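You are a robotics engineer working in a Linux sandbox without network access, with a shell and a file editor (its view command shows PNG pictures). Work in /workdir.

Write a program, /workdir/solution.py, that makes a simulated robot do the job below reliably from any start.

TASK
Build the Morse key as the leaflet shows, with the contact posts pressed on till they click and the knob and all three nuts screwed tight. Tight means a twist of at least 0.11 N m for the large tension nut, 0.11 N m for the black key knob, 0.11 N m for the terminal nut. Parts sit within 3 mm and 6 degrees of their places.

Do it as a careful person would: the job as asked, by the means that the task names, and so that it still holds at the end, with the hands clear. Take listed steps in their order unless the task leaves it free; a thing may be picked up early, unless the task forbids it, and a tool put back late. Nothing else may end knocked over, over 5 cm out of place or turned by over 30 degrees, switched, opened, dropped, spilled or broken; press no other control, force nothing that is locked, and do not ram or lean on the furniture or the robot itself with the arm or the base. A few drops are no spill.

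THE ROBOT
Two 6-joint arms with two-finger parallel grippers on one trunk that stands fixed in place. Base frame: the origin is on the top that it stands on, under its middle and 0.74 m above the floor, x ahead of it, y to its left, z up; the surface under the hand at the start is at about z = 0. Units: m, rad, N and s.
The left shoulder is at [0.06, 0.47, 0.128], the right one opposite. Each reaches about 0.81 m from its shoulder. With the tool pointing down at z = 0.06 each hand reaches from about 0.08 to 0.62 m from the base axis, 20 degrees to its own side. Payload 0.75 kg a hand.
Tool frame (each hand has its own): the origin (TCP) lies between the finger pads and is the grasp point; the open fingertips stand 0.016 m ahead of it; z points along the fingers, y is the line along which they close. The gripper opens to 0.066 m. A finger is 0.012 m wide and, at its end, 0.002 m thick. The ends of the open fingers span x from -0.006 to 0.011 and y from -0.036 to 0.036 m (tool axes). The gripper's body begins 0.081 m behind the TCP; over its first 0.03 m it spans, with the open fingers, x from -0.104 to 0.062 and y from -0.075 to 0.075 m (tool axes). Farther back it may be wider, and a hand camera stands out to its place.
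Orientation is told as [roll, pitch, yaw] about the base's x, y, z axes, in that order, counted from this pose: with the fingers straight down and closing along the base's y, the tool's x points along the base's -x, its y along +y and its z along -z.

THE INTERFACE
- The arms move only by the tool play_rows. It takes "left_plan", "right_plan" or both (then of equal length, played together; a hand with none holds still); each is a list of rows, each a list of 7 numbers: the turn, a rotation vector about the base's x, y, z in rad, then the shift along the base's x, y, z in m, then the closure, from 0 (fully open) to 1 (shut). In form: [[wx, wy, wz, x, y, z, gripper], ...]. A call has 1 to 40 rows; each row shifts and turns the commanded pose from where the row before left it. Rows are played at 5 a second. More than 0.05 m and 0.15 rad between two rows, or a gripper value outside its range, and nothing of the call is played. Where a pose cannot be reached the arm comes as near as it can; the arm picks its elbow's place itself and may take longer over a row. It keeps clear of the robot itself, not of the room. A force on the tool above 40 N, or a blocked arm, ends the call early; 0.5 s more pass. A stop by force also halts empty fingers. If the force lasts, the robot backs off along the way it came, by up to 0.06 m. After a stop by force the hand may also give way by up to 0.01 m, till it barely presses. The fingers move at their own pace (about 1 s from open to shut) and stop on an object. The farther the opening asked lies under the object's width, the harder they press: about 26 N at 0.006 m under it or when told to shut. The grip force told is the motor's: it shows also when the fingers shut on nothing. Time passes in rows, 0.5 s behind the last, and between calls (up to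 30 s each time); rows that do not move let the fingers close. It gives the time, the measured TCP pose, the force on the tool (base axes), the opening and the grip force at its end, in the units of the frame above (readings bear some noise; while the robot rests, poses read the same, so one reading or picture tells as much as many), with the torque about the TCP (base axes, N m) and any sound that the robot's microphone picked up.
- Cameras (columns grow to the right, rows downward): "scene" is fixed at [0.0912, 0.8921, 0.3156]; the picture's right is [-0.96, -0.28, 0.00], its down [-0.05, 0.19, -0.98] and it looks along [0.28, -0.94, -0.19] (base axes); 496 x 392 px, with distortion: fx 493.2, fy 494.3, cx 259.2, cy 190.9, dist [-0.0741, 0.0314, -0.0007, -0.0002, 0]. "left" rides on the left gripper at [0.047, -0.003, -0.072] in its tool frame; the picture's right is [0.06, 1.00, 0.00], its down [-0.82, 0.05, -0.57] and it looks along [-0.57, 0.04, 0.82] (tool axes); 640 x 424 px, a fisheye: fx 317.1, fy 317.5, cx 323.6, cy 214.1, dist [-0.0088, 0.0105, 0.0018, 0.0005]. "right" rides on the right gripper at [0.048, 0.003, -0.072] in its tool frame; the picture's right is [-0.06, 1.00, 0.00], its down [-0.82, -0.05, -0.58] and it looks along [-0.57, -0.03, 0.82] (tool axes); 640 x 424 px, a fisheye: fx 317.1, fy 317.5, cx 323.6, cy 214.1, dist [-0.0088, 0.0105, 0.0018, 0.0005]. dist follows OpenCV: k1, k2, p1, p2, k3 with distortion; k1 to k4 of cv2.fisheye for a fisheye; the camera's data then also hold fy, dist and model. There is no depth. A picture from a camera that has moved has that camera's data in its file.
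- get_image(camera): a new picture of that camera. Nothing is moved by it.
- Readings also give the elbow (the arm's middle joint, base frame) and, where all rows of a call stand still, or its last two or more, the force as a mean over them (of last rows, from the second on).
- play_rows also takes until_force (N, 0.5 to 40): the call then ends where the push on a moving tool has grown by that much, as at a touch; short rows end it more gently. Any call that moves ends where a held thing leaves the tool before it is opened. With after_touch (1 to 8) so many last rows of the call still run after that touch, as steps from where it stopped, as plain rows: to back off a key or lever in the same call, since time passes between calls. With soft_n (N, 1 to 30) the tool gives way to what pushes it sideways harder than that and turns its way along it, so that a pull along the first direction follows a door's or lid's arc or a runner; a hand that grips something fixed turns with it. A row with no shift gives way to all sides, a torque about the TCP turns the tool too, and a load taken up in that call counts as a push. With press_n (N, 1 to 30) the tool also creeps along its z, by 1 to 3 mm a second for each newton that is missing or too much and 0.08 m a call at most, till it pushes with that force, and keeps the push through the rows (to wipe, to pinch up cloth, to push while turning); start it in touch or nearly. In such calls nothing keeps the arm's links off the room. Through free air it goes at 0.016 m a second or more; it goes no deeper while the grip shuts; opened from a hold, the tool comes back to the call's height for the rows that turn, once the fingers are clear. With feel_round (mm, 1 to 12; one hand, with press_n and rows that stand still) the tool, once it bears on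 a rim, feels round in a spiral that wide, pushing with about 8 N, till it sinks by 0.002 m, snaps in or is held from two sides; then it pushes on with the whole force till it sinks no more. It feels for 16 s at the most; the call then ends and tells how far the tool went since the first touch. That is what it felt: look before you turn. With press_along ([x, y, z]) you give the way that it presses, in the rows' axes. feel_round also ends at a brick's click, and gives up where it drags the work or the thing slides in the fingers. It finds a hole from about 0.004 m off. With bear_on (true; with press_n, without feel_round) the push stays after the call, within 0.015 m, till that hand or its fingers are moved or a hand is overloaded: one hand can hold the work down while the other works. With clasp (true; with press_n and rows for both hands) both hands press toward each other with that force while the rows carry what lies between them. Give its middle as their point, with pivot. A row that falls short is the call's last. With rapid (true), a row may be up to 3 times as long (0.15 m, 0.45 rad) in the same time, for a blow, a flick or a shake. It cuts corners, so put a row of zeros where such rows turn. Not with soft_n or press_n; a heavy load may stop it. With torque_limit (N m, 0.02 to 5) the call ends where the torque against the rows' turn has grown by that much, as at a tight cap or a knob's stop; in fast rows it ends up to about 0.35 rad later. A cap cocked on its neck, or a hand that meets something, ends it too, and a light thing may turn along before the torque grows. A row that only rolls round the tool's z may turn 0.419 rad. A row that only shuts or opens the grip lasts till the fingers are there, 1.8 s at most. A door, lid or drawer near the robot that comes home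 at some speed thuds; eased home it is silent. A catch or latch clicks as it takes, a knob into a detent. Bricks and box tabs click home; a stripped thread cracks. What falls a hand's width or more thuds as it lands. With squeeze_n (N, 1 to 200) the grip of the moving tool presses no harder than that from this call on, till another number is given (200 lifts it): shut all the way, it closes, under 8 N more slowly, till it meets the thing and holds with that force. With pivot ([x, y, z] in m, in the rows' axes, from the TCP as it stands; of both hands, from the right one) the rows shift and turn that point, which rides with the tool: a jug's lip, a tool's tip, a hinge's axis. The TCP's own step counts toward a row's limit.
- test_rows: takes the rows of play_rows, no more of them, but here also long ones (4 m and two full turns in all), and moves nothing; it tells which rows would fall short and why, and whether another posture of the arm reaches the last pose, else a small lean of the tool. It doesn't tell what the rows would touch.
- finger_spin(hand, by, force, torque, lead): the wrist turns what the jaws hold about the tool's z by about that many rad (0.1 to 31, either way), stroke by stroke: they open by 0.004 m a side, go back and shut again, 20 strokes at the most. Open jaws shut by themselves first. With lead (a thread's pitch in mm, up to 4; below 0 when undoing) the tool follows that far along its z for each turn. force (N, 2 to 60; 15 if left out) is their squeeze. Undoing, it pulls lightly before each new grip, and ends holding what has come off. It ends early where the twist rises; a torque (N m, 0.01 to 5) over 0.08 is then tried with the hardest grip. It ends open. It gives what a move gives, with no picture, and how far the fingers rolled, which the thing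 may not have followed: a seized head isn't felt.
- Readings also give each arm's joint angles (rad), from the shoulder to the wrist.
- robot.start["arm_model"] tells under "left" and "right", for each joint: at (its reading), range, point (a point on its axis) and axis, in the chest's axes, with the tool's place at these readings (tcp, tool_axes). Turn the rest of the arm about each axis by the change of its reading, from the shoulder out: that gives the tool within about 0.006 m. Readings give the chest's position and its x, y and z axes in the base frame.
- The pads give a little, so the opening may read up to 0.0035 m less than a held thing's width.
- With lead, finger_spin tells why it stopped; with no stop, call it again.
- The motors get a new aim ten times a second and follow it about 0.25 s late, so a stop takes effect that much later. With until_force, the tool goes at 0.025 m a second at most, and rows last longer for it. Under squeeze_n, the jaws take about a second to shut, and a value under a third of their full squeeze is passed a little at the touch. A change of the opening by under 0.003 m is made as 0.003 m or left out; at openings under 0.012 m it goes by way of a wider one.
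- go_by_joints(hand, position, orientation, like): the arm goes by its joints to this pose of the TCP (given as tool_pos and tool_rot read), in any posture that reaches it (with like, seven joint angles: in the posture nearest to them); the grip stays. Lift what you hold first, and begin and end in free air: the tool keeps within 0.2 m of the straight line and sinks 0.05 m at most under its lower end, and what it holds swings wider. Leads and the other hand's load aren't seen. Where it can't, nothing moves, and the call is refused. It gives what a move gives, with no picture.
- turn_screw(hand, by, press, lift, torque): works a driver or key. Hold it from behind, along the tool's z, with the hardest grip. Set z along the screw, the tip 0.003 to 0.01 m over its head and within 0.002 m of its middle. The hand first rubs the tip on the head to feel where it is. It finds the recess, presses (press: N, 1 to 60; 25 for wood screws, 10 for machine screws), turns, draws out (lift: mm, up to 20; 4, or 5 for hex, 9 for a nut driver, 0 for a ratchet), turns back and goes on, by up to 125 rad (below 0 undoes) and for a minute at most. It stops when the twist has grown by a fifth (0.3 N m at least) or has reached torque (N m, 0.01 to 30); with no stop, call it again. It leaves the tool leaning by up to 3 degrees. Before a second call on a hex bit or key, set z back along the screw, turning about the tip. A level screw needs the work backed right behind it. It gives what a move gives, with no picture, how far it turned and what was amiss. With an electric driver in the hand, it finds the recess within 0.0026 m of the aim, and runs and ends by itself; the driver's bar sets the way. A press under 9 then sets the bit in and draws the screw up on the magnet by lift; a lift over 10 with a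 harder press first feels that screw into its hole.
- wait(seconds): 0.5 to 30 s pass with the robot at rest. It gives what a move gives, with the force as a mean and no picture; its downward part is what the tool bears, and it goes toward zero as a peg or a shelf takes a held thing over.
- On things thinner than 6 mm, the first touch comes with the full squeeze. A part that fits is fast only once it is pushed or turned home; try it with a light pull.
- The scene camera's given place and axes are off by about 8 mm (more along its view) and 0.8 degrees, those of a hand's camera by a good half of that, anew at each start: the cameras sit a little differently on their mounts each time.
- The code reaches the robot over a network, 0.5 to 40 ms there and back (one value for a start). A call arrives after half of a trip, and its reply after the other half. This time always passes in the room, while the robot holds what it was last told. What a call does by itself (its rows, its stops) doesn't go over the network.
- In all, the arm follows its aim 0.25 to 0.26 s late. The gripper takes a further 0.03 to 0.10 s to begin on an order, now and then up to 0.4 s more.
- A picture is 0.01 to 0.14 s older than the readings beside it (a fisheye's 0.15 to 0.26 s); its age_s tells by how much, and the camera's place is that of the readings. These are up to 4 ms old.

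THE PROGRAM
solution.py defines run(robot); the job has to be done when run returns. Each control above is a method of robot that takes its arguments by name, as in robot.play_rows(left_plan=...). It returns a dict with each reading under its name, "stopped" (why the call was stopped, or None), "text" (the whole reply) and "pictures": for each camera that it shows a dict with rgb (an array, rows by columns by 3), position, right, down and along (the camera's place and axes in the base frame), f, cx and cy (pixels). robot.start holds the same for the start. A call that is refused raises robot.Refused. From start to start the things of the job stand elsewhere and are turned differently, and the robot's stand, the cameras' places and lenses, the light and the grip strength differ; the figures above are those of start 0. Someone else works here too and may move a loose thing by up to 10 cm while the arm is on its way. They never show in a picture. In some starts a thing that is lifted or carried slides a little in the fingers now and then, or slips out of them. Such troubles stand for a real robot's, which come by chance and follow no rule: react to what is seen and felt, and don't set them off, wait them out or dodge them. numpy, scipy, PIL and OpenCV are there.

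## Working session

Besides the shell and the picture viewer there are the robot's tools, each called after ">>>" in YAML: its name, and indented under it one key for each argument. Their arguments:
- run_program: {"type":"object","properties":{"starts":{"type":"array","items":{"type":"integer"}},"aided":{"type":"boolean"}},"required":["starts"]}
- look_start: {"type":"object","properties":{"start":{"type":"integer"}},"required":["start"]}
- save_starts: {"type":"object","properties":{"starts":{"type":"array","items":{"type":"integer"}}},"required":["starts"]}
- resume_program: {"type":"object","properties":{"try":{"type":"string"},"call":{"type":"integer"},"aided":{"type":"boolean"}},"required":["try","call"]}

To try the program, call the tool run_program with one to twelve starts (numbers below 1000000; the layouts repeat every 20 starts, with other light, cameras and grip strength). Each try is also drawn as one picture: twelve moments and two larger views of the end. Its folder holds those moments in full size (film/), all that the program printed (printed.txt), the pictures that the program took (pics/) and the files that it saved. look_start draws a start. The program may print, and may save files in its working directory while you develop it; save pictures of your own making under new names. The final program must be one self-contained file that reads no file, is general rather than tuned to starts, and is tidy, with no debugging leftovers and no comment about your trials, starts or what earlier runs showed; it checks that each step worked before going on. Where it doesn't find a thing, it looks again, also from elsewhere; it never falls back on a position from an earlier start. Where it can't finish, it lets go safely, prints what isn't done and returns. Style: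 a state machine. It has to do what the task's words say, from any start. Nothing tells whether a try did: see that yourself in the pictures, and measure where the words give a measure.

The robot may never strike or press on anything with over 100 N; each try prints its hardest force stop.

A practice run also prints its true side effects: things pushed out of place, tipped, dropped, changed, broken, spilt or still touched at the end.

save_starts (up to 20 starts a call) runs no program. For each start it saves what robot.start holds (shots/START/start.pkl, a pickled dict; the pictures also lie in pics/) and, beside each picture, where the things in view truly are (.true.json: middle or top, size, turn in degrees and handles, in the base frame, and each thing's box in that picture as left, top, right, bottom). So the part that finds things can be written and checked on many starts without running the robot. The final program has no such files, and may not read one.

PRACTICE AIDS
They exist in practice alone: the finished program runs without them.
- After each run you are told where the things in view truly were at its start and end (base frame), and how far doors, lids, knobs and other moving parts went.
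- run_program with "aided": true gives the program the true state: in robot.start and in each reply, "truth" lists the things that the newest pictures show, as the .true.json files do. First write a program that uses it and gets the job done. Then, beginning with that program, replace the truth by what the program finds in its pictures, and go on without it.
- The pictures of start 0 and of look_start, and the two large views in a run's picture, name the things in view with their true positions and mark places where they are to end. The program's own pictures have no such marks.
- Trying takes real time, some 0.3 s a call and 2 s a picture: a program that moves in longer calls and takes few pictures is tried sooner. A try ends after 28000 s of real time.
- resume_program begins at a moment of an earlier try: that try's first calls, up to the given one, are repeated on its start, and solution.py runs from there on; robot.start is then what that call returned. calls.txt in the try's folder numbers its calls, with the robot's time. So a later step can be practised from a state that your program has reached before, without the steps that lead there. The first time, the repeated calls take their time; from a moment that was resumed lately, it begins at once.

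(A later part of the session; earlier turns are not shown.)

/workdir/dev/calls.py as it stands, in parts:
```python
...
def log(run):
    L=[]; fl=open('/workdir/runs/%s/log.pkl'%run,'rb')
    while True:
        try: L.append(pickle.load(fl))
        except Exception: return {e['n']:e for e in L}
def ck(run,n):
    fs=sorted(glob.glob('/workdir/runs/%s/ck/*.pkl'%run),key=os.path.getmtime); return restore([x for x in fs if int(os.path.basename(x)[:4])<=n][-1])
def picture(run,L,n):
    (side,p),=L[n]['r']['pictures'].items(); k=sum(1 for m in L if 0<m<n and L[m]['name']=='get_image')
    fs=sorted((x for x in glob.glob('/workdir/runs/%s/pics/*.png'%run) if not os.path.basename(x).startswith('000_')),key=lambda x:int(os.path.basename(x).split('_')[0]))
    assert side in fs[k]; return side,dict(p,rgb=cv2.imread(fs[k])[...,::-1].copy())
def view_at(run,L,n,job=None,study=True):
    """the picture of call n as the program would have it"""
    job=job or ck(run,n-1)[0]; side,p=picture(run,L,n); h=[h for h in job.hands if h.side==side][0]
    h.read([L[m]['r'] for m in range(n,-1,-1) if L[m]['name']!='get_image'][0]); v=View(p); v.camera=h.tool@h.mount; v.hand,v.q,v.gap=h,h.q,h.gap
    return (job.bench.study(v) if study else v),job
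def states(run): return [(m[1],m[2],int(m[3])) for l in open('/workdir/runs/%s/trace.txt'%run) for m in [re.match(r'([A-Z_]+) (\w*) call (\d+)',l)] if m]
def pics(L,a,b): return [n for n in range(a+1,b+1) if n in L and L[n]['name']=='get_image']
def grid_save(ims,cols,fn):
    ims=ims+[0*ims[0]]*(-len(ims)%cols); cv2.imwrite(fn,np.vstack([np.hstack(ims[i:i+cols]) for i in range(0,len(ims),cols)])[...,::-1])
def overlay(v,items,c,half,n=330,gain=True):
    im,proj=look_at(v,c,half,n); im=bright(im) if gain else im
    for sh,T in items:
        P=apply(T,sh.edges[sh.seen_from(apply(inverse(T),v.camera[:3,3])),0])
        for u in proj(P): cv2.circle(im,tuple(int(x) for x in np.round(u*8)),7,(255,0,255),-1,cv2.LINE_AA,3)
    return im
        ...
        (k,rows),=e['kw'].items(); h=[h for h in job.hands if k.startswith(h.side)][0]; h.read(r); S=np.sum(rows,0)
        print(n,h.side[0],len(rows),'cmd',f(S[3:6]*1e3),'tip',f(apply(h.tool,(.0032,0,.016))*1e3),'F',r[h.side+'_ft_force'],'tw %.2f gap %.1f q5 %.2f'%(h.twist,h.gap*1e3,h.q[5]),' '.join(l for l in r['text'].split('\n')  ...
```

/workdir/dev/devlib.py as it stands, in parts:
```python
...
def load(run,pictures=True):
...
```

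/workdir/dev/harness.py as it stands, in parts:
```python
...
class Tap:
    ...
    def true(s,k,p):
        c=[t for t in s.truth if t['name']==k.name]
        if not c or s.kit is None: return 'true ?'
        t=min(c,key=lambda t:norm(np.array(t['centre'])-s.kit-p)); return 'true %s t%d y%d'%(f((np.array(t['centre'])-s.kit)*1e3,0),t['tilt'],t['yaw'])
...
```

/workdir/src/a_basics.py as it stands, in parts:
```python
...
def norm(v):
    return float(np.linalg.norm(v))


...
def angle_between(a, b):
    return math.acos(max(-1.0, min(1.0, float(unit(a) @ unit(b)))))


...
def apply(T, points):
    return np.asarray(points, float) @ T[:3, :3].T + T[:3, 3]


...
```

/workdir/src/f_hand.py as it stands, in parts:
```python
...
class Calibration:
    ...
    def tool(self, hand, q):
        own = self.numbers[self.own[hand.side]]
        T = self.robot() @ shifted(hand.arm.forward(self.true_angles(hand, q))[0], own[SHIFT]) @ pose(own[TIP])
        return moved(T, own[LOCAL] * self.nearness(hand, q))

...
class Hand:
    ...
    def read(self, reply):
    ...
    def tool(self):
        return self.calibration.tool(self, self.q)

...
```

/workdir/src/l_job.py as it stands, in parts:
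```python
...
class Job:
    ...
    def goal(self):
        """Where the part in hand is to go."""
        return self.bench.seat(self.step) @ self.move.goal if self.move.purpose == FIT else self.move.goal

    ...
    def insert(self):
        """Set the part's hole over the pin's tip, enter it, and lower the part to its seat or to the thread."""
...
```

```bash
cd /workdir && clean(){ sed -E 's/ real [0-9]+ cpu [0-9]+//; s/-0\.0 /0 /g' | cut -c1-170; }; echo == 5; python3 dev/calls.py 021_start5 263 290 | cut -c1-130; echo == 8; awk '/^INSPECT lever/{p=1} /^CARRY lever/{p=0} p' runs/021_start8/trace.txt | clean; grep -E "^(SURVEY|INSPECT cradle)|SETBACK" runs/021_start8/trace.txt | head -5;  python3 dev/calls.py 021_start8 148 151 | cut -c1-130
```

```text
== 5
263 r 6 cmd [0.0 0.0 0.0] tip [69.8 -47.1 61.4] F [-7.6, -8.9, -3.4] tw -0.06 gap 25.0 q5 -2.80 
264 pic [56 -41 48] t0 y-180 z[0.042, 0.055] [-104 -30 17] t0 y-61 z[0.01, 0.023]
265 r 2 cmd [-12.7 16.1 -9.8] tip [57.8 -32.1 55.5] F [-10.4, -14.1, -0.7] tw 0.09 gap 25.0 q5 -2.79 
266 r 2 cmd [5.7 -8.6 -3.7] tip [59.0 -32.6 54.5] F [4.4, 11.8, 11.1] tw -0.01 gap 24.7 q5 -2.80 
267 r 2 cmd [2.7 -5.8 -6.3] tip [59.1 -32.8 54.8] F [1.3, 12.6, 15.3] tw -0.01 gap 24.2 q5 -2.80 
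268 r 2 cmd [1.8 -5.5 -16.2] tip [59.6 -32.8 54.7] F [-2.2, 10.5, 30.0] tw -0.04 gap 23.9 q5 -2.80 
269 r 2 cmd [0.5 -4.9 -14.7] tip [64.4 -43.9 29.1] F [0.6, 7.7, 18.7] tw -0.03 gap 25.7 q5 -2.80 
270 r 2 cmd [-2.5 9.1 27.5] tip [60.4 -45.2 36.2] F [-11.8, -9.0, -7.4] tw -0.02 gap 25.5 q5 -2.82 
271 r 2 cmd [0.0 8.1 16.7] tip [60.9 -41.3 43.3] F [-11.1, -12.4, -12.4] tw -0.01 gap 25.2 q5 -2.81 
272 r 1 cmd [0.0 0.0 0.0] tip [57.6 -38.3 43.5] F [-6.4, -2.5, -3.6] tw -0.02 gap 14.3 q5 -2.80 
273 r 7 cmd [0.0 0.0 0.0] tip [53.0 -41.6 48.6] F [-17.9, -13.6, -9.9] tw 0.09 gap 14.3 q5 -0.13 
274 r 1 cmd [0.0 0.0 0.0] tip [57.2 -45.1 47.8] F [-13.2, -11.5, -11.4] tw 0.01 gap 25.2 q5 -0.13 
275 r 2 cmd [-0.2 0.5 6.4] tip [55.7 -44.0 53.6] F [-15.4, -13.6, -12.6] tw -0.07 gap 25.5 q5 -0.13 
276 r 1 cmd [0.0 0.0 0.0] tip [55.7 -43.9 53.6] F [-14.5, -13.0, -12.9] tw -0.07 gap 25.5 q5 -0.13 
277 pic [54 -36 67] t8 y35 z[0.059, 0.074] [-104 -30 17] t0 y-61 z[0.01, 0.023]
278 r 2 cmd [-1.8 4.3 6.4] tip [60.6 -39.2 57.0] F [13.1, 13.0, -2.3] tw 0.03 gap 25.2 q5 -0.14 
279 r 2 cmd [-5.5 0.5 -18.8] tip [55.5 -37.2 45.4] F [6.0, 6.3, 1.7] tw 0.05 gap 25.2 q5 -0.13 
280 r 2 cmd [1.9 -1.9 1.5] tip [54.7 -39.6 47.2] F [-2.5, -1.7, -1.4] tw -0.01 gap 25.2 q5 -0.12 
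281 r 2 cmd [1.6 2.3 0.9] tip [57.1 -36.9 47.3] F [4.0, 4.5, 0.3] tw -0.04 gap 25.2 q5 -0.12 
282 r 2 cmd [-2.3 -2.8 -3.3] tip [55.7 -38.1 45.7] F [5.9, 7.6, 1.8] tw 0.03 gap 25.2 q5 -0.13 
283 r 1 cmd [0.0 0.0 0.0] tip [58.5 -39.9 45.5] F [10.7, 9.2, 3.4] tw 0.00 gap 15.6 q5 -0.13 
284 r 2 cmd [0.0 0.0 0.0] tip [58.4 -39.9 45.6] F [6.3, 4.8, 0.5] tw 0.06 gap 15.6 q5 0.27 
285 r 1 cmd [0.0 0.0 0.0] tip [55.3 -39.6 43.8] F [8.8, 8.9, 2.8] tw -0.04 gap 25.5 q5 0.28 
286 r 2 cmd [2.1 0.6 2.0] tip [55.3 -39.6 44.1] F [-2.1, -2.4, -3.1] tw -0.05 gap 25.5 q5 0.27 
287 r 1 cmd [0.0 0.0 0.0] tip [55.4 -39.6 44.3] F [-1.9, -2.2, -3.1] tw -0.05 gap 25.5 q5 0.27 
288 pic [58 -39 48] t0 y8 z[0.041, 0.054] [-104 -30 17] t0 y-61 z[0.01, 0.023]
289 r 2 cmd [4.2 -1.8 4.5] tip [58.5 -40.8 47.1] F [-4.4, -4.5, -5.1] tw -0.01 gap 25.5 q5 0.28 
290 r 2 cmd [-3.3 -0.3 -2.0] tip [57.9 -41.3 47.3] F [-0.5, -1.6, -2.6] tw 0.00 gap 25.5 q5 0.27 
== 8
INSPECT lever call 144 sim 227
   #146 reg True [-0.1 0.1 0.1 -0.7 0.1 1.6] base [1.2 -0.3 -0.1]
   #148 reg True [0.1 -0.1 0.0 -0.6 -1.6 2.0] base [0.8 0.6 -0.2]
   review True lever 1.06 tnut 0.47 [-7.5 -175.4 30.1] t0 d-0 true [-8 -175 30] t0 y-90
PLAN lever call 148 sim 236
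   plan Rfit 0.3(0,2>3)
PICK lever call 148 sim 236
   #151 reg True [-0.4 0 -0.2 -0.8 1.3 0.3] base [0.8 0.1 -0.1]
   confirm 1.06 [-6.0 -175.3 29.9] t0 d-0 by [1.5 0.1 -0.1] true [-8 -175 30] t0 y-90
   settle True 2 [0.3 0.0 -0.1 0 -0.2 -0.2]
   grip 11.5 32.9
SURVEY spring call 4 sim 4 real 11 cpu 1
INSPECT cradle call 59 sim 98 real 212 cpu 18
   SETBACK the brass bearing cradle slipped from the fingers
SURVEY cradle call 75 sim 125 real 251 cpu 19
INSPECT cradle call 100 sim 159 real 317 cpu 30
148 pic [-8 -175 30] t0 y-90 z[0.018, 0.042]
149 l 33 cmd [7.2 542.7 67.0] tip [-45.3 388.0 184.5] F [11.1, -4.3, 2.1] tw -0.05 gap 65.7 q5 -0.20 
150 r 12 cmd [44.6 276.4 -135.1] tip [-10.9 -174.9 50.8] F [-5.3, -8.7, 1.6] tw 0.01 gap 22.6 q5 0.97 
151 pic [-8 -175 30] t0 y-90 z[0.018, 0.042]
```

```bash
cd /workdir && python3 dev/calls.py 021_start5 236 263 | cut -c1-110; ls runs/021_start19 runs/021_start19/film; python3 - <<'E'
import json,glob
d=json.load(open(sorted(glob.glob('/workdir/shots/0/pics/*scene*.true.json'))[0]))
print({k:v for k,v in d.items() if k!='things'})
for t in d['things']:
    print({k:v for k,v in t.items() if k not in('box','foot_top_z','size','tilt','yaw')})
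E
```

```text
236 r 2 cmd [0.5 -1.5 0.3] tip [57.5 -35.7 49.6] F [-2.3, -2.8, -3.9] tw -0.03 gap 25.2 q5 2.78 
237 r 14 cmd [0.0 0.0 0.0] tip [60.7 -37.5 52.3] F [4.4, 5.2, 1.6] tw -0.05 gap 25.2 q5 -2.78 
238 pic [57 -39 49] t0 y-180 z[0.043, 0.056] [-104 -30 17] t0 y-61 z[0.01, 0.023]
239 r 2 cmd [0.4 -2.7 -3.8] tip [61.8 -37.9 50.4] F [6.4, 8.3, 2.5] tw 0.02 gap 25.2 q5 -2.81 
240 r 2 cmd [-2.8 -1.1 -1.5] tip [60.0 -39.2 48.0] F [5.9, 4.8, -0.5] tw 0.01 gap 25.2 q5 -2.81 
241 r 2 cmd [1.0 2.3 1.9] tip [58.4 -38.3 48.2] F [0.3, 1.0, -1.0] tw -0.00 gap 25.2 q5 -2.81 
242 r 2 cmd [0.9 -1.3 0.1] tip [58.7 -39.7 48.2] F [-5.4, -6.4, -4.2] tw -0.02 gap 25.2 q5 -2.81 
243 r 2 cmd [0.7 1.4 0.1] tip [59.0 -39.4 48.5] F [-2.4, -2.6, -2.5] tw -0.00 gap 25.2 q5 -2.81 
244 r 2 cmd [0.4 0.5 0.3] tip [60.8 -37.7 48.8] F [5.8, 5.4, -0.1] tw -0.03 gap 25.2 q5 -2.81 
245 r 2 cmd [-2.6 -2.0 -2.6] tip [60.2 -37.7 48.6] F [6.5, 7.2, -0.2] tw 0.05 gap 25.2 q5 -2.81 
246 r 1 cmd [0.0 0.0 0.0] tip [59.8 -37.7 48.5] F [7.8, 8.6, 0.5] tw 0.04 gap 15.1 q5 -2.81 
247 r 14 cmd [0.0 0.0 0.0] tip [56.0 -39.4 47.4] F [-6.4, -6.6, -0.1] tw -0.01 gap 15.1 q5 2.79 
248 r 1 cmd [0.0 0.0 0.0] tip [56.1 -39.3 47.5] F [-4.7, -4.5, -3.2] tw 0.03 gap 25.2 q5 2.80 
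249 r 2 cmd [-1.0 -1.4 1.0] tip [56.8 -39.9 47.6] F [-1.4, -2.1, -2.4] tw -0.07 gap 25.2 q5 2.80 
250 r 14 cmd [0.0 0.0 0.0] tip [56.9 -41.8 46.8] F [-4.1, -3.6, -3.6] tw 0.04 gap 25.2 q5 -2.80 
251 pic [55 -42 48] t0 y-142 z[0.042, 0.055] [-104 -30 17] t0 y-61 z[0.01, 0.023]
252 r 2 cmd [3.5 1.8 -0.9] tip [59.7 -39.1 47.1] F [-2.1, -1.7, -1.4] tw -0.09 gap 25.2 q5 -2.81 
253 r 2 cmd [0.4 0.0 0.2] tip [61.1 -39.8 47.2] F [0.0, -0.3, -0.4] tw 0.05 gap 25.2 q5 -2.80 
254 r 2 cmd [-1.4 0.1 0.1] tip [61.5 -39.4 47.3] F [7.7, 7.7, 1.6] tw 0.02 gap 25.2 q5 -2.80 
255 r 2 cmd [0.1 0.6 0.1] tip [60.3 -38.4 47.3] F [-0.1, -1.3, -2.2] tw -0.03 gap 25.2 q5 -2.80 
256 r 2 cmd [1.0 -1.0 0.0] tip [61.6 -39.5 47.4] F [3.5, 3.2, 0.8] tw -0.02 gap 25.2 q5 -2.80 
257 r 2 cmd [-0.9 0.9 0.1] tip [60.2 -38.0 47.5] F [0.2, 1.6, -1.6] tw 0.01 gap 25.2 q5 -2.80 
258 r 2 cmd [1.0 -0.7 0.1] tip [61.7 -39.0 47.6] F [3.3, 3.1, -0.2] tw -0.02 gap 25.2 q5 -2.80 
259 r 1 cmd [0.0 0.0 0.0] tip [60.9 -38.3 47.8] F [-0.6, -0.6, -0.3] tw -0.01 gap 14.8 q5 -2.80 
260 r 14 cmd [0.0 0.0 0.0] tip [66.2 -53.8 47.3] F [4.5, 5.1, 2.3] tw 0.01 gap 0.0 q5 -0.62 stopped in row 6 (
261 r 1 cmd [0.0 0.0 0.0] tip [70.8 -58.7 47.4] F [-1.3, -6.8, -1.7] tw 0.01 gap 24.7 q5 -0.62 
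262 r 2 cmd [2.2 2.3 13.3] tip [70.9 -58.5 47.9] F [1.9, -3.9, -7.0] tw -0.00 gap 25.0 q5 -0.63 
263 r 6 cmd [0.0 0.0 0.0] tip [69.7 -47.1 61.4] F [-7.6, -8.9, -3.4] tw -0.06 gap 25.0 q5 -2.80 
runs/021_start19:
calls.txt
ck
film
film.png
log.pkl
pics
printed.txt
solution.py
src
trace.txt

runs/021_start19/film:
00_0s.png
01_24s.png
02_69s.png
03_97s.png
04_128s.png
05_165s.png
06_212s.png
07_272s.png
08_339s.png
09_423s.png
10_520s.png
11_624s.png
{'time_s': 0.0}
{'name': 'brass bearing cradle', 'centre': [0.495, 0.172, 0.027]}
{'name': 'coil spring', 'centre': [0.444, 0.303, 0.02]}
{'name': 'brass key lever', 'centre': [0.475, -0.275, 0.021]}
{'name': 'white bush', 'centre': [0.288, 0.225, 0.014]}
{'name': 'brown finger plate', 'centre': [0.43, -0.21, 0.02]}
{'name': 'green collar', 'centre': [0.325, 0.31, 0.015]}
{'name': 'red collar', 'centre': [0.254, -0.087, 0.015]}
{'name': 'contact post', 'centre': [0.407, 0.203, 0.017]}
{'name': 'contact post', 'centre': [0.533, -0.01, 0.007]}
{'name': 'large tension nut', 'centre': [0.342, 0.116, 0.017]}
{'name': 'black key knob', 'centre': [0.346, -0.111, 0.024]}
{'name': 'terminal nut', 'centre': [0.254, 0.148, 0.017]}
{'name': 'terminal nut', 'centre': [0.286, 0.304, 0.017]}
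{'name': 'morse key base', 'centre': [0.37, 0.03, 0.043]}
{'name': 'beige job board', 'centre': [0.37, 0.03, 0.012]}
{'name': 'duster', 'centre': [0.352, 0.501, 0.018], 'corners': [[0.23, 0.528, 0.007], [0.413, 0.384, 0.002], [0.5, 0.507, 0.001], [0.326, 0.575, 0.001]], 'top_z': 0.064, 'own_corners': [[0.282, 0.476, 0.001], [0.23, 0.528, 0.007], [0.5, 0.507, 0.001], [0.378, 0.386, 0.001]], 'lies_open': 0.28}
```

View /workdir/runs/021_start19/film.png

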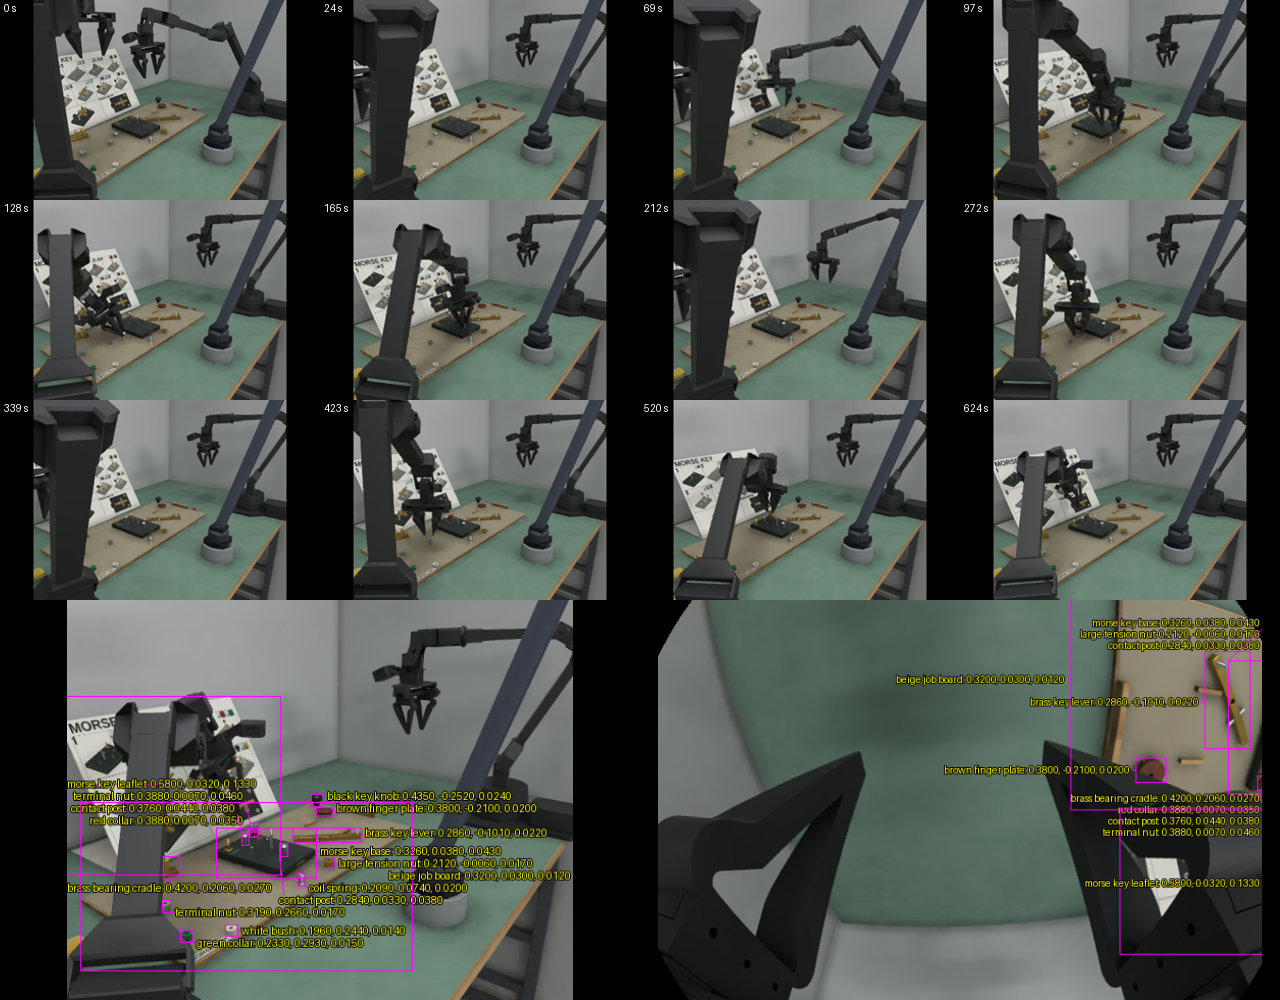

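```bash
cd /workdir && cat > tmp/s1.py <<'E'
import sys; sys.path.insert(0,'/workdir/dev')
from calls import *
for run in sys.argv[1:]:
    L=log(run); S=states(run); out=[]
    for a,b in zip(S,S[1:]):
        if a[0] not in('SCREW','TIGHTEN'): continue
        try: job,ex=ck(run,b[2])
        except Exception: continue
        h=job.hand; g=[n for n in range(a[2]+1,b[2]+1) if L[n]['name']=='play_rows' and list(L[n]['kw'].values())[0][0][6]==1]
        if not g: continue
        h.read(L[g[0]-1]['r']); T0=h.tool; h.read(L[g[0]]['r']); T1=h.tool; gap=h.gap; q=h.q; h.read(L[g[-1]]['r']); T2=h.tool
        c=lambda T:apply(T,(0,0,.0125))
        out.append('%s%s t%.0f g%.1f>%.1f d%.1f/%.1f/%.1f n%d'%(a[0][0],a[1][0],angle_between(T1[:3,2],-Z)/DEG,gap*1e3,h.gap*1e3,norm(c(T1)-c(T0))*1e3,norm((c(T2)-c(T1))[:2])*1e3,(c(T2)-c(T1))[2]*1e3,g[0]-a[2]))
    print(run,h.side,'elbow %.2f'%q[2],'kit',ex['kit'][:2],'|'.join(out[:12]))
E
python3 tmp/s1.py 021_start{5,10,11,13,19,0,12,14}; python3 - <<'E'
import json,glob
o=[]
for s in range(20):
    d=json.load(open(sorted(glob.glob('/workdir/shots/%d/pics/*scene*.true.json'%s))[0]))
    o+=['%d:%s'%(s,t['centre'][:2]) for t in d['things'] if 'board' in t['name']]
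print(' '.join(o))
E
```

```text
0:[0.37, 0.03] 1:[0.32, -0.07] 2:[0.32, -0.07] 3:[0.37, -0.07] 4:[0.37, -0.07] 5:[0.32, -0.07] 6:[0.32, -0.07] 7:[0.37, 0.03] 8:[0.32, 0.03] 9:[0.37, -0.12] 10:[0.37, 0.03] 11:[0.32, -0.07] 12:[0.37, 0.08] 13:[0.32, 0.03] 14:[0.37, -0.02] 15:[0.32, -0.07] 16:[0.32, -0.07] 17:[0.32, -0.02] 18:[0.32, -0.12] 19:[0.32, 0.03]Traceback (most recent call last):
  File "/workdir/tmp/s1.py", line 11, in <module>
    h.read(L[g[0]-1]['r']); T0=h.tool; h.read(L[g[0]]['r']); T1=h.tool; gap=h.gap; q=h.q; h.read(L[g[-1]]['r']); T2=h.tool
    ~~~~~~^^^^^^^^^^^^^^^^
  File "/workdir/src/f_hand.py", line 119, in read
    self.told = pose(get("tool_pos"), Rotation.from_euler("xyz", get("tool_rot")).as_matrix() @ TOOL_DOWN)
                     ~~~^^^^^^^^^^^^
  File "/workdir/src/f_hand.py", line 118, in <lambda>
    get = lambda name: reply[f"{self.side}_{name}"]
                       ~~~~~^^^^^^^^^^^^^^^^^^^^^^^
KeyError: 'right_tool_pos'
```

```bash
cd /workdir && sed -i "s/h.read(L\[g\[0\]-1\]\['r'\])/h.read(L[g[0]-1-(L[g[0]-1]['name']=='get_image')]['r'])/" tmp/s1.py && python3 tmp/s1.py 021_start{5,10,11,13,19,0,12,14}
```

```text
021_start5 right elbow 1.45 kit [ 0.32 -0.07] Sn t0 g15.9>15.9 d0.3/0.2/-1.8 n10|Sn t1 g15.9>15.6 d0.8/1.1/-1.8 n6|Sn t0 g15.3>15.1 d0.1/0.9/-0.6 n5|Sn t1 g15.1>15.1 d0.5/3.6/-1.1 n10|Sn t1 g14.8>0.0 d1.1/13.2/-0.4 n10|Sn t3 g14.3>14.3 d4.5/1.4/4.7 n10|Tn t1 g15.6>15.6 d3.3/1.2/0.1 n8|Tn t1 g15.3>15.3 d0.5/1.2/-0.1 n10|Tn t1 g15.3>15.3 d0.4/0.9/-0.2 n4|Sn t0 g15.3>15.3 d1.1/0.4/-0.0 n6|Tn t1 g15.1>15.1 d2.1/1.2/-0.3 n8|Tn t1 g15.1>15.1 d0.5/0.4/-0.1 n10
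021_start10 left elbow 0.68 kit [0.37 0.03] Sn t6 g0.0>0.0 d3.8/0.0/0.0 n10|Sn t5 g15.4>15.4 d2.5/1.2/-1.2 n10|Sn t6 g15.4>15.4 d0.5/0.8/3.0 n10|Sn t6 g15.4>15.4 d0.6/0.5/-0.5 n10|Sn t6 g15.4>15.4 d2.2/3.6/2.6 n10|Sn t5 g15.4>15.4 d1.6/2.2/1.1 n10|Sn t4 g15.4>15.4 d1.5/0.4/0.3 n10|Sn t5 g15.4>15.4 d1.0/1.4/-0.4 n10|Tn t6 g15.7>16.3 d0.9/1.0/0.5 n10|Tn t6 g16.3>16.0 d1.1/0.7/0.4 n10|Tn t6 g16.0>16.3 d0.1/0.8/-0.4 n6|Tn t5 g16.3>16.0 d0.9/0.2/-1.6 n9
021_start11 right elbow 1.41 kit [ 0.32 -0.07] Sn t0 g15.9>15.9 d0.3/0.3/-0.7 n6|Sn t0 g15.6>15.4 d0.6/0.4/-1.2 n5|Sn t0 g15.4>15.4 d0.4/2.3/-0.5 n4|Sn t0 g15.2>15.2 d0.8/1.3/-0.6 n5|Sn t0 g15.2>15.2 d0.2/4.0/-0.6 n10|Sn t1 g12.9>11.7 d2.0/4.5/-0.3 n5|Sn t1 g15.4>15.4 d4.1/0.7/-0.1 n7|Tn t1 g15.4>15.4 d0.4/0.6/-0.1 n4|Tn t1 g15.4>15.4 d0.8/0.3/0.1 n10|Sn t2 g15.4>15.4 d0.9/0.3/-0.2 n6|Tn t2 g15.4>15.4 d0.2/0.6/0.2 n10|Tn t2 g15.4>15.4 d0.2/0.9/0.3 n10
021_start13 right elbow 0.89 kit [0.32 0.03] Sn t1 g15.8>15.8 d0.3/0.7/-2.5 n6|Sn t2 g15.4>15.2 d2.1/1.7/-2.3 n10|Sn t1 g15.4>15.4 d0.9/1.3/-0.6 n5|Sn t0 g15.4>15.4 d0.9/1.4/-0.5 n5|Sn t0 g15.4>15.4 d0.3/0.8/-0.8 n8|Tn t1 g15.7>15.7 d0.9/0.8/0.1 n10|Tn t1 g15.7>15.7 d0.1/0.7/-0.0 n4|Sn t1 g15.4>15.4 d3.6/1.9/-0.3 n10|Sn t1 g15.7>15.4 d1.4/0.2/-0.2 n4|Tn t1 g15.4>15.4 d1.4/2.0/-0.1 n10|Tn t1 g15.4>15.7 d0.3/1.0/0.3 n8|Tn t1 g15.7>15.7 d0.8/1.5/0.1 n10
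021_start19 left elbow 0.73 kit [0.32 0.03] Sn t1 g15.7>15.4 d1.1/0.5/-1.6 n7|Sn t1 g15.4>15.4 d0.6/0.7/-0.4 n8|Sn t1 g15.4>15.4 d1.7/5.2/-0.3 n5|Sn t0 g15.4>15.4 d0.9/1.2/-0.1 n10|Sn t0 g15.4>15.4 d0.2/1.9/-0.3 n4|Sn t1 g15.4>15.4 d0.4/2.3/-0.0 n4|Tn t1 g15.4>15.4 d0.6/0.9/0.1 n8|Tn t1 g15.4>15.4 d0.1/0.5/-0.0 n8|Sn t1 g15.7>15.4 d0.7/1.8/0.3 n10|Tn t1 g15.4>15.7 d0.4/0.8/-0.5 n10|Tn t2 g15.7>15.7 d0.4/1.0/-1.1 n10
021_start0 right elbow 0.89 kit [0.37 0.03] St t2 g20.9>20.9 d0.1/0.6/-1.6 n10|St t2 g20.9>20.0 d0.3/1.6/-3.2 n10|St t2 g20.2>20.2 d0.4/0.7/-0.2 n10|St t1 g20.2>20.2 d0.9/0.7/0.0 n9|St t1 g20.1>20.0 d1.7/0.7/-0.2 n7|St t1 g20.1>20.1 d0.9/0.7/-0.4 n10|St t1 g20.1>20.0 d0.7/0.9/-0.6 n9|Tt t0 g20.5>20.2 d1.7/1.3/-0.1 n10|Tt t1 g20.7>20.7 d0.6/1.1/-0.3 n4|St t0 g20.9>20.9 d0.7/0.7/0.6 n9|Tt t1 g20.9>20.4 d0.9/1.8/0.1 n6|Tt t1 g20.2>20.4 d0.4/0.9/0.4 n8
021_start12 left elbow 1.49 kit [0.37 0.08] St t2 g20.1>20.1 d0.3/0.5/-1.8 n10|St t2 g20.1>20.1 d0.1/1.1/-1.3 n10|St t1 g20.1>20.1 d0.3/0.5/-0.2 n5|Tt t1 g20.1>20.1 d0.3/1.0/-0.4 n7|Tt t0 g20.1>20.1 d0.1/1.2/-0.4 n7|St t1 g20.9>20.5 d0.6/2.6/-0.2 n4|St t2 g20.5>20.5 d0.6/0.9/-0.7 n10|St t1 g20.5>20.5 d0.6/0.3/-0.4 n9|St t1 g20.9>20.9 d1.4/0.6/-0.2 n10|St t1 g20.9>20.9 d1.2/0.5/-0.2 n10|Tt t2 g20.9>20.9 d0.3/0.7/-0.3 n10|Tt t2 g20.5>20.9 d0.3/0.6/-0.0 n10
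021_start14 right elbow 1.31 kit [ 0.37 -0.02] St t2 g20.9>20.7 d1.6/0.3/-1.3 n10|St t1 g20.9>20.7 d0.1/0.6/-2.2 n6|St t1 g20.9>20.9 d0.1/0.5/-0.1 n8|St t2 g20.9>20.9 d0.7/0.7/-0.1 n8|St t1 g20.9>20.9 d0.9/0.3/-0.1 n6|St t1 g20.9>20.9 d0.6/1.0/-0.3 n4|St t1 g20.9>20.0 d0.6/0.5/2.9 n9|St t2 g20.2>20.0 d0.4/0.6/0.1 n10|Tt t1 g20.2>20.2 d0.4/0.7/0.2 n9|Tt t1 g20.2>20.9 d0.5/0.9/-0.3 n3|Sk t1 g26.4>26.4 d0.5/3.4/-0.8 n7|Sk t1 g26.4>26.4 d0.8/4.5/-0.6 n5
```

```bash
cd /workdir && for s in 11 19 0 12; do awk '/^(SCREW|TIGHTEN)/{t=substr($1,1,1) substr($2,1,1); g=1} / reg /&&g{g=0; sub(/.*True /,""); printf "%s%s | ", t, $0}' runs/021_start$s/trace.txt | sed 's/-0\.0/0/g; s/ base / /g' | cut -c1-900; echo; done; cat > tmp/s2.py <<'E'
import sys; sys.path.insert(0,'/workdir/dev')
from calls import *
F=[]
for run in ['021_start%d'%s for s in (0,10,11,12,13,14,19,4)]:
    L=log(run); S=states(run)
    for a,b in zip(S,S[1:]):
        if a[0] in('PICK','INSPECT','SURVEY','CARRY','CHECK'):
            for n in range(a[2]+1,b[2]+1):
                if L[n]['name']=='play_rows':
                    (k,rows),=L[n]['kw'].items(); F.append((L[n]['r'][k[:-5]+'_ft_force'][2],run,n,a[0]))
F.sort(); print(len(F),np.percentile([x[0] for x in F],[1,10,50,90,99]),F[-12:])
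print({re.sub(r'[\d.]+','#',e['r']['stopped'])[:150] for s in (5,6,8,10) for e in log('021_start%d'%s).values() if e['r'].get('stopped')})
print([ (e['r']['pictures'][k].get('age_s')) for e in list(L.values())[:40] for k in e['r']['pictures']])
E
python3 tmp/s2.py
```

```text
Sn   #251 reg False [0.0 0.0 0.0 0.0 0.0 0.0] [0.7 -0.7 0.0] | Sn   #261 reg False [0.0 0.0 0.0 0.0 0.0 0.0] [0.7 -0.7 0.0] | Sn   #270 reg False [0.0 0.0 0.0 0.0 0.0 0.0] [0.7 -0.7 0.0] | Sn   #277 reg False [0.0 0.0 0.0 0.0 0.0 0.0] [0.7 -0.7 0.0] | Sn   #285 reg False [0.0 0.0 0.0 0.0 0.0 0.0] [0.7 -0.7 0.0] | Sn   #298 reg False [0.0 0.0 0.0 0.0 0.0 0.0] [0.7 -0.7 0.0] | Sn   #306 reg False [0.0 0.0 0.0 0.0 0.0 0.0] [0.7 -0.7 0.0] | Tn[0.0 0.2 -0.1 0.0 -1.1 -0.1] [0.1 1.0 1.0] | Tn[0 0.1 0.1 0.9 0.5 -0.5] [0.9 1.4 1.0] | Sn   #336 reg False [0.0 0.0 0.0 0.0 0.0 0.0] [0.9 1.4 1.0] | Tn[0.0 0.2 0.2 0.6 1.0 -0.7] [1.1 1.9 0.8] | Tn[-0.1 0.1 0.1 0.4 0.5 -0.3] [1.1 2.1 1.0] | Tn[0 -0.1 0 -0.3 -0.4 0] [1.0 1.4 1.0] | Sn   #385 reg False [0.0 0.0 0.0 0.0 0.0 0.0] [1.0 1.4 1.0] | Tn[-0.1 0.1 -0.1 -0.3 -0.6 -0.1] [0.2 1.2 0.7] | Tn[0.0 0.0 0.1 0.3 0.4 -0.1] [0.5 1.2 0.7] | Sn[0.1 0.1 -0.8 -1.

Sn[-0.2 -0.1 -0.2 0.2 -0.2 0.2] [-0.1 -1.8 0.1] | Sn[-0.2 0.1 0 0 1.1 -0.8] [-3.0 -3.7 3.0] | Sn[0.1 0.0 0.2 -0.2 2.0 0.4] [-3.5 -4.1 4.2] | Sn[0.1 0.1 -0.3 1.1 -0.3 0] [1.4 3.0 2.8] | Sn[0.1 0.0 0.0 0 0.0 0.2] [0.3 1.1 6.3] | Sn[0.0 0.1 -0.3 -0.1 -1.2 -0.2] [1.8 2.5 6.1] | Tn[0.1 0.3 0.4 -0.2 0.8 -0.5] [3.3 7.0 5.0] | Tn   #403 reg False [0.0 0.0 0.0 0.0 0.0 0.0] [3.3 7.0 5.0] | Sn[0.1 0.3 -0.2 0.4 0.6 -0.7] [2.0 4.6 7.8] | Tn[0.1 0.2 0.2 -0.4 -1.1 0] [4.3 9.2 6.9] | Tn[0.1 0.2 0.0 0.5 -0.3 -0.1] [4.9 9.0 6.5] | 

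St[0.5 -0.1 -0.1 -0.6 0.3 -0.7] [-0.2 2.0 2.8] | St[0 0 -0.3 -0.3 -1.5 0.1] [-0.1 1.9 7.5] | St[0 0.0 -0.1 0.2 -0.6 -0.1] [0.1 2.0 8.8] | St[0 0 0 -0.2 -0.3 0.0] [0.0 0.9 6.4] | St[0.1 0 0.6 0.0 5.0 0.0] [-0.7 5.2 3.0] | St[0 0 0.1 0.0 1.7 0.1] [-0.8 7.6 6.9] | St[0 0 0.2 -0.3 2.1 0] [-1.8 10.3 8.4] | Tt[0 0.0 -0.5 -0.1 -1.8 0.3] [-1.6 5.9 0.5] | Tt[0.1 0.0 -0.3 0.9 -2.2 -0.1] [-0.7 4.7 2.8] | St[0.3 0.0 0.2 -1.0 1.8 -1.4] [-1.5 8.0 6.8] | Tt[0.1 -0.3 -0.4 0.6 -3.5 0.2] [0.4 2.9 -0.5] | Tt[0 -0.2 -0.1 -0.2 -1.2 0] [0.6 1.6 -0.5] | Tt[0 -0.1 0.1 0.3 0.3 -0.2] [0.9 2.0 -0.5] | Tt[-0.1 -0.1 0.0 0.1 -0.3 0.1] [1.0 1.3 -0.6] | Sk[0.2 0.9 -0.9 3.5 -3.2 -1.3] [2.3 -2.6 4.9] | Sk[-0.1 -0.1 -0.6 1.2 -3.4 0.3] [1.2 -4.3 4.0] | Sk[0.1 0.1 -0.5 0.9 -3.5 -1.1] [1.9 -5.4 5.1] | Sk[0.1 0 -0.1 0.5 -0.5 1.0] [1.5 -6.9 4.6] | Sk[0.1 0.1 0.1 -2.7 2.5 0.3] [-0.4 -8.5 0.8] | Sk[0.0 0.0 -0.4 1.0 -2.2 0.2] [0.

St[0.3 0 -0.4 0 -1.4 0.2] [0.0 -0.1 0.0] | St[0.0 0.0 -0.7 0 -3.0 -0.3] [0.3 -2.7 0.1] | St[0 0.0 -0.1 -0.3 0 -0.1] [0.5 -1.9 3.9] | Tt[0.1 -0.2 0.8 0.2 2.9 0.3] [0.6 -0.1 0] | Tt[-0.1 -0.1 0.1 0.1 0.3 0.2] [0.8 0.2 0.0] | St[0.3 0.1 -0.5 -0.1 -0.1 -0.3] [0.4 1.7 3.8] | St[0.0 -0.1 0.1 -0.1 -1.1 0.2] [-1.6 1.6 -1.7] | St[0 0.0 -0.2 0.0 -0.1 0] [-1.2 3.1 2.7] | St[0.0 0 0.1 -0.2 1.9 -0.1] [-1.8 5.0 2.9] | St[0.1 0.0 0 -0.2 1.1 0] [-2.0 5.5 2.0] | Tt[0.0 0.2 0.4 -0.6 2.0 0.2] [-3.2 5.2 -1.6] | Tt[-0.1 0.1 -0.7 -0.2 -2.4 0.0] [-3.3 3.5 -1.1] | Sk[0.3 0 -0.5 0.6 -1.8 0.0] [-1.1 7.0 1.8] | Sk[0.0 -0.1 -0.2 0.3 -0.5 0.3] [-0.9 7.1 2.3] | Sk[0.1 0.1 -0.2 0.1 -0.2 -0.3] [0.6 7.8 3.2] | Tk[-0.1 -0.1 0.7 -0.5 2.3 0.3] [-1.2 4.1 -1.8] | Tk[0.0 -0.1 0.0 0.1 -0.6 0.2] [-0.8 3.3 -1.8] | Sk[0.2 0.1 -2.7 -2.1 -5.7 0.1] [-0.8 -0.7 -1.5] | Tk[-0.2 -0.1 1.8 0.1 4.7 0.6] [-1.3 3.0 -2.1] | Tk[-0.1 0 0.1 0.3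 

1107 [-9.9  -6.04  0.9   5.5   9.69] [(9.7, '021_start10', 48, 'CARRY'), (10.0, '021_start14', 79, 'PICK'), (10.5, '021_start14', 74, 'PICK'), (11.1, '021_start10', 142, 'PICK'), (11.6, '021_start13', 202, 'PICK'), (11.8, '021_start10', 148, 'CARRY'), (12.3, '021_start14', 78, 'PICK'), (13.8, '021_start14', 77, 'PICK'), (14.4, '021_start10', 143, 'PICK'), (14.7, '021_start10', 145, 'PICK'), (16.2, '021_start10', 146, 'PICK'), (16.6, '021_start10', 144, 'PICK')]
{'stopped in row # (left hand): the force on the tool passed its limit at # N (the readings are from after the stop); the commanded pose is now the meas', "stopped in row # (right hand): the force on the tool passed its limit at # N (the readings are from after the stop) (hand on the robot's body); the co", 'stopped in row # (right hand): the held thing left the tool; the commanded pose is now the measured one', "stopped in row # (right hand): the arm was blocked (arm near the robot's body); the commanded pose is now the measured one", 'stopped in row # (left hand): the held thing left the tool; the commanded pose is now the measured one'}
[0.019, 0.228, 0.209, 0.213, 0.229, 0.218, 0.212, 0.216, 0.221, 0.215, 0.195, 0.243, 0.247, 0.241, 0.222, 0.249, 0.253, 0.201, 0.219, 0.201]
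```

```bash
cd /workdir && clean(){ sed -E 's/ real [0-9]+ cpu [0-9]+//; s/-0\.0 /0 /g' | cut -c1-160; }; echo == 10; tail -5 runs/021_start10/trace.txt | clean; grep -B12 -A3 '!!' runs/021_start10/trace.txt | grep -v " reg " | clean | head -48; python3 dev/moves.py 021_start10 red | tr ';' '\n' | tail -3; echo == 6;  python3 dev/calls.py 021_start6 55 67 | cut -c1-90;  grep -E "^[A-Z]" runs/021_start6/trace.txt | sed -n 2,12p | clean
```

```text
== 10
CHECK nut call 491 sim 622
   #493 reg True [0.0 0.1 0.4 -0.1 1.1 0.6] base [1.2 5.8 3.0]
   fit nut 0.84 [-0.1 0.4 0.0 0.2 -0.3 2.5] [61.8 -29.6 49.0] t0 d9 true [62 -31 46] t0 y-95
GIVE_UP nut call 493 sim 624
end done 3 END sim 632 mem 207
   settle False 3 [-0.1 0.1 0.1 -0.2 0.6 1.5]
   held 0.63 [0.2 -0.2 0 0.2 -0.1 -0.4] gap 12.8 [-42.9 0.8 50.9] t0 d-14 true [-43 -1 50] t1 y-144
   settle True 5 [0.5 0.1 0.2 -0.4 0.4 -0.7]
    push [-0 -0 -2] [0.6 0.5 -0.7] F [3.3, -5.4, 12.1]
   lower 2 [-0.1 -0.1 -0.1 1.8 0.7 1.7] F [3.3, -5.4, 12.1] 
    push [-0 -0 -2] [-0.5 -0.3 -0.6] F [4.1, -4.6, 9.1]
    push [-0 -0 -2] [-0.1 0 -0.4] F [4.7, -4.3, 11.6]
    push [-0 -0 -2] [0 0.1 -1.0] F [5.1, -4.0, 12.6]
   lower 4 [-0.1 -0.3 0 1.8 1.1 0.1] F [5.1, -4.0, 12.6] 
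PRESS post call 123 sim 178
    push [-0 -0 -3] [-0.1 -0.1 -0.5] F [-0.6, 3.2, 14.4]
   !!125 heard: snap
    push [-0 -0 -3] [0.0 0.1 -1.8] F [0.1, 0.6, 13.8]
CHECK post call 128 sim 182
--
   settle True 3 [-0.2 0.4 -0.1 0.0 0 -0.7]
   lower 1 [-0.3 -0.5 0.1 0.6 -0.8 1.2] F [0.1, 1.0, 0.1] 
    push [-0 -0 -3] [0.1 -0.1 -0.2] F [15.3, -20.1, 10.1]
    push [-0 -0 -3] [-0.1 0.0 -0.0] F [14.5, -18.1, 10.3]
    push [-0 -0 -3] [0.2 -0.4 -0.0] F [11.2, -12.0, 11.6]
    push [-0 -0 -3] [0.4 -0.6 -0.3] F [12.8, -16.4, 13.9]
    push [-0 -0 -3] [-0.1 0 -0.0] F [11.1, -14.2, 15.5]
    push [-0 -0 -3] [0.4 -0.9 -0.2] F [5.8, -6.6, 14.2]
    push [-0 -0 -3] [0.9 -0.8 -0.0] F [10.1, -11.9, 17.1]
    push [3 0 0] [0.0 -0.1 -0.1] F [-0.9, 2.6, 13.2]
    push [-1 3 0] [-0.1 0.1 -0.0] F [12.1, -16.0, 17.3]
   !!228 heard: snap
    push [-3 0 0] [-0.6 1.1 0.0] F [15.0, -16.2, 17.1]
CHECK post call 230 sim 308
--
   review True nut 1.00 spring 0.38 bush 0.34 knob -1.00 [-24.9 156.8 16.5] t0 d73 true [-25 156 17] t0 y108
PLAN nut call 281 sim 393
   plan Lfit 1.6(0,-5>-6)
PICK nut call 281 sim 393
   confirm 0.93 [-25.0 155.9 16.7] t0 d52 by [-0.2 -0.9 0.1] true [-25 156 17] t0 y108
   settle True 2 [0.3 0.6 0.4 0 0.2 -0.3]
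   grip 15.7 26.7
CARRY nut call 288 sim 404
   held 0.68 [0 0.2 0.1 0.4 -0.1 -1.9] gap 15.7 [60.6 -41.3 88.9] t1 d117 true [60 -40 87] t1 y-65
INSERT nut call 290 sim 411
   !!293 stopped in row 2 (left hand): the force on the tool passed its limit at 40 N (the readings are from after the stop); the commanded pose is now the meas
   settle False 3 [0.3 0.5 -0.2 -2.2 2.1 1.1]
   held 0.72 [0.2 3.5 0.0 1.5 -0.1 -0.0] gap 15.4 [57.7 -38.0 61.6] t3 d144 true [56 -37 59] t3 y-75
   !!302 stopped in row 2 (left hand): the force on the tool passed its limit at 40 N (the readings are from after the stop); the commanded pose is now the meas
   settle False 7 [-0.7 -0.5 -0.2 1.1 -1.7 -5.1]
    push [-0 -0 -2] [-0.1 0.1 -0.0] F [7.0, -7.8, -1.7]
   lower 2 [-0.6 -0.3 0.4 1.5 -0.4 1.6] F [7.0, -7.8, -1.7] 
 red 295-312 SCRE:nut [57 -38 43]>[57 -38 35] t180 y30
 red 365-378 SCRE:nut [57 -38 35]>[60 -33 35] t180 y31
 red 391-411 SCRE:nut [60 -33 35]>[62 -30 35] t180 y33
== 6
55 pic [156 67 7] t90 y-10 z[-0.002, 0.016] [118 21 17] t91 y-146 z[0.01, 0.024]
56 r 4 cmd [6.0 -3.2 -23.9] tip [156.0 63.0 10.0] F [2.1, 3.5, 4.4] tw 0.06 gap 21.0 q5 -0
57 r 2 cmd [-2.1 3.4 10.0] tip [156.1 62.9 7.5] F [-2.5, -3.9, 0.5] tw -0.01 gap 20.3 q5 -
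58 r 2 cmd [0.3 0.9 2.1] tip [156.2 62.9 7.5] F [18.5, 19.1, 2.6] tw 0.02 gap 20.6 q5 -0.5
59 r 2 cmd [-1.3 0.3 -1.3] tip [155.4 62.5 7.8] F [2.9, 1.5, 3.1] tw 0.09 gap 20.6 q5 -0.5
60 r 2 cmd [-0.1 1.0 0.7] tip [154.1 63.2 8.5] F [-4.1, -4.9, -2.2] tw 0.00 gap 20.6 q5 -0
61 r 2 cmd [0.3 -1.0 -2.3] tip [155.3 63.6 8.4] F [12.3, 12.4, 1.5] tw -0.07 gap 20.6 q5 -
62 r 2 cmd [-0.9 -0.5 -0.5] tip [154.6 62.8 8.6] F [-7.7, -10.3, -1.3] tw -0.11 gap 20.6 q
63 r 2 cmd [0.6 1.1 -0.2] tip [155.3 63.5 8.0] F [2.2, -0.1, 0.9] tw 0.06 gap 20.6 q5 -0.5
64 r 1 cmd [0.0 0.0 0.0] tip [154.7 63.9 8.1] F [3.3, 3.5, 0.9] tw 0.05 gap 12.3 q5 -0.52 
65 r 3 cmd [-2.1 3.0 33.2] tip [150.0 64.5 18.3] F [1.8, 2.1, -7.8] tw 0.01 gap 12.3 q5 -0
66 r 20 cmd [-148.0 21.7 -20.8] tip [1.7 91.6 32.6] F [1.7, 2.4, 5.0] tw 0.04 gap 12.3 q5 
67 pic [6 90 31] t89 y-121 z[0.022, 0.039] [118 21 17] t91 y-146 z[0.01, 0.024]
SURVEY post call 4 sim 4
INSPECT post call 30 sim 38
PLAN post call 35 sim 70
PICK post call 35 sim 70
INSPECT post call 48 sim 91
PLAN post call 52 sim 102
PICK post call 52 sim 102
CARRY post call 65 sim 122
SET_DOWN post call 67 sim 127
INSPECT post call 75 sim 136
PLAN post call 79 sim 143
```

```bash
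cd /workdir && clean(){ sed -E 's/ real [0-9]+ cpu [0-9]+//; s/-0\.0 /0 /g' | cut -c1-160; }; echo == 4; awk '/^INSPECT lever/{p=1} /^INSPECT plate/{p=0} p' runs/021_start4/trace.txt | grep -v " reg " | clean; echo == 18; tail -6 runs/021_start18/trace.txt | grep -v " reg " | clean; cat > tmp/o4.py <<'E'
import sys; sys.path.insert(0,'/workdir/dev')
from calls import *
ims=[]
for run in ['021_start4','021_start18']:
    L=log(run); S=states(run)
    j=[k for k,s in enumerate(S) if s[:2]==('INSPECT','lever')][-1]
    job=ck(run,S[j+1][2])[0]; T=job.spot.pose
    for n in pics(L,S[j][2],S[j+1][2]):
        v,_=view_at(run,L,n,job); ims.append(overlay(v,[(LEVER.shape,T)],apply(T,LEVER.middle),.09,440))
run='021_start4'; L=log(run); S=states(run)
for nm in ('INSERT','CHECK'):
    j=[k for k,s in enumerate(S) if s[:2]==(nm,'lever')][-1]; n=pics(L,S[j][2],S[j+1][2])[0]; v,job=view_at(run,L,n)
    T=v.hand.tool@job.held if nm=='INSERT' else job.goal(); ims.append(overlay(v,[(LEVER.shape,T)],apply(T,LEVER.middle),.08,440))
grid_save(ims,3,'/workdir/tmp/o.png')
E
python3 tmp/o4.py
```

```text
== 4
INSPECT lever call 200 sim 303
   review True lever 1.00 tnut 0.47 [97.9 -232.7 24.5] t25 d-107 true [97 -233 25] t25 y163
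PLAN lever call 204 sim 315
   plan Rfit 4.0(-24,-4>-6)
PICK lever call 204 sim 315
   confirm 1.04 [96.2 -233.7 24.5] t25 d-107 by [-1.6 -1.0 0.0] true [97 -233 25] t25 y163
   settle False 7 [0.1 0.2 0.0 -0.8 0 0.4]
   grip 11.6 33.1
CARRY lever call 216 sim 331
   held 0.73 [-0.5 -2.6 0 0.1 -0.1 2.7] gap 11.6 [-5.3 1.5 98.0] t3 d0 true [-6 3 96] t1 y-90
INSERT lever call 218 sim 335
   settle True 2 [-0.4 0.6 -0.3 -0.6 -0.7 -1.4]
   held 0.70 [0.2 2.6 0.1 -0.3 0 2.1] gap 11.6 [-6.3 -1.7 86.8] t3 d-0 true [-7 -1 87] t3 y-90
   settle False 7 [0.0 0.1 0.1 -0.3 0.1 1.6]
    push [-0 -0 -2] [-0.1 -0.1 -2.7] F [2.4, 3.6, 5.7]
   lower 2 [0.3 -0.2 -0.1 0.4 0.9 0.1] F [2.4, 3.6, 5.7] 
    push [-0 -0 -2] [0 -0.1 -1.0] F [4.5, 6.2, 18.5]
    push [-0 -0 -2] [-0.1 -0.2 -0.6] F [1.9, 3.8, 19.2]
    push [-0 -0 -2] [0 0.0 -0.2] F [-0.2, 0.8, 21.5]
   lower 4 [0.7 -0.2 0.2 -1.2 0.5 7.5] F [-0.2, 0.8, 21.5] 
CHECK lever call 238 sim 356
   fit lever 0.38 [0.1 -2.7 -0.5 -0.7 -0.8 1.0] [-7.8 -1.6 61.3] t3 d-0 true [-10 0 69] t14 y-88
== 18
   review True lever 0.95 tnut 0.45 [-45.2 -145.1 25.3] t34 d178 true [-45 -144 26] t29 y89
PLAN lever call 97 sim 170
   plan NONE
GIVE_UP lever call 97 sim 170
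end done 2 END sim 176 mem 207
```

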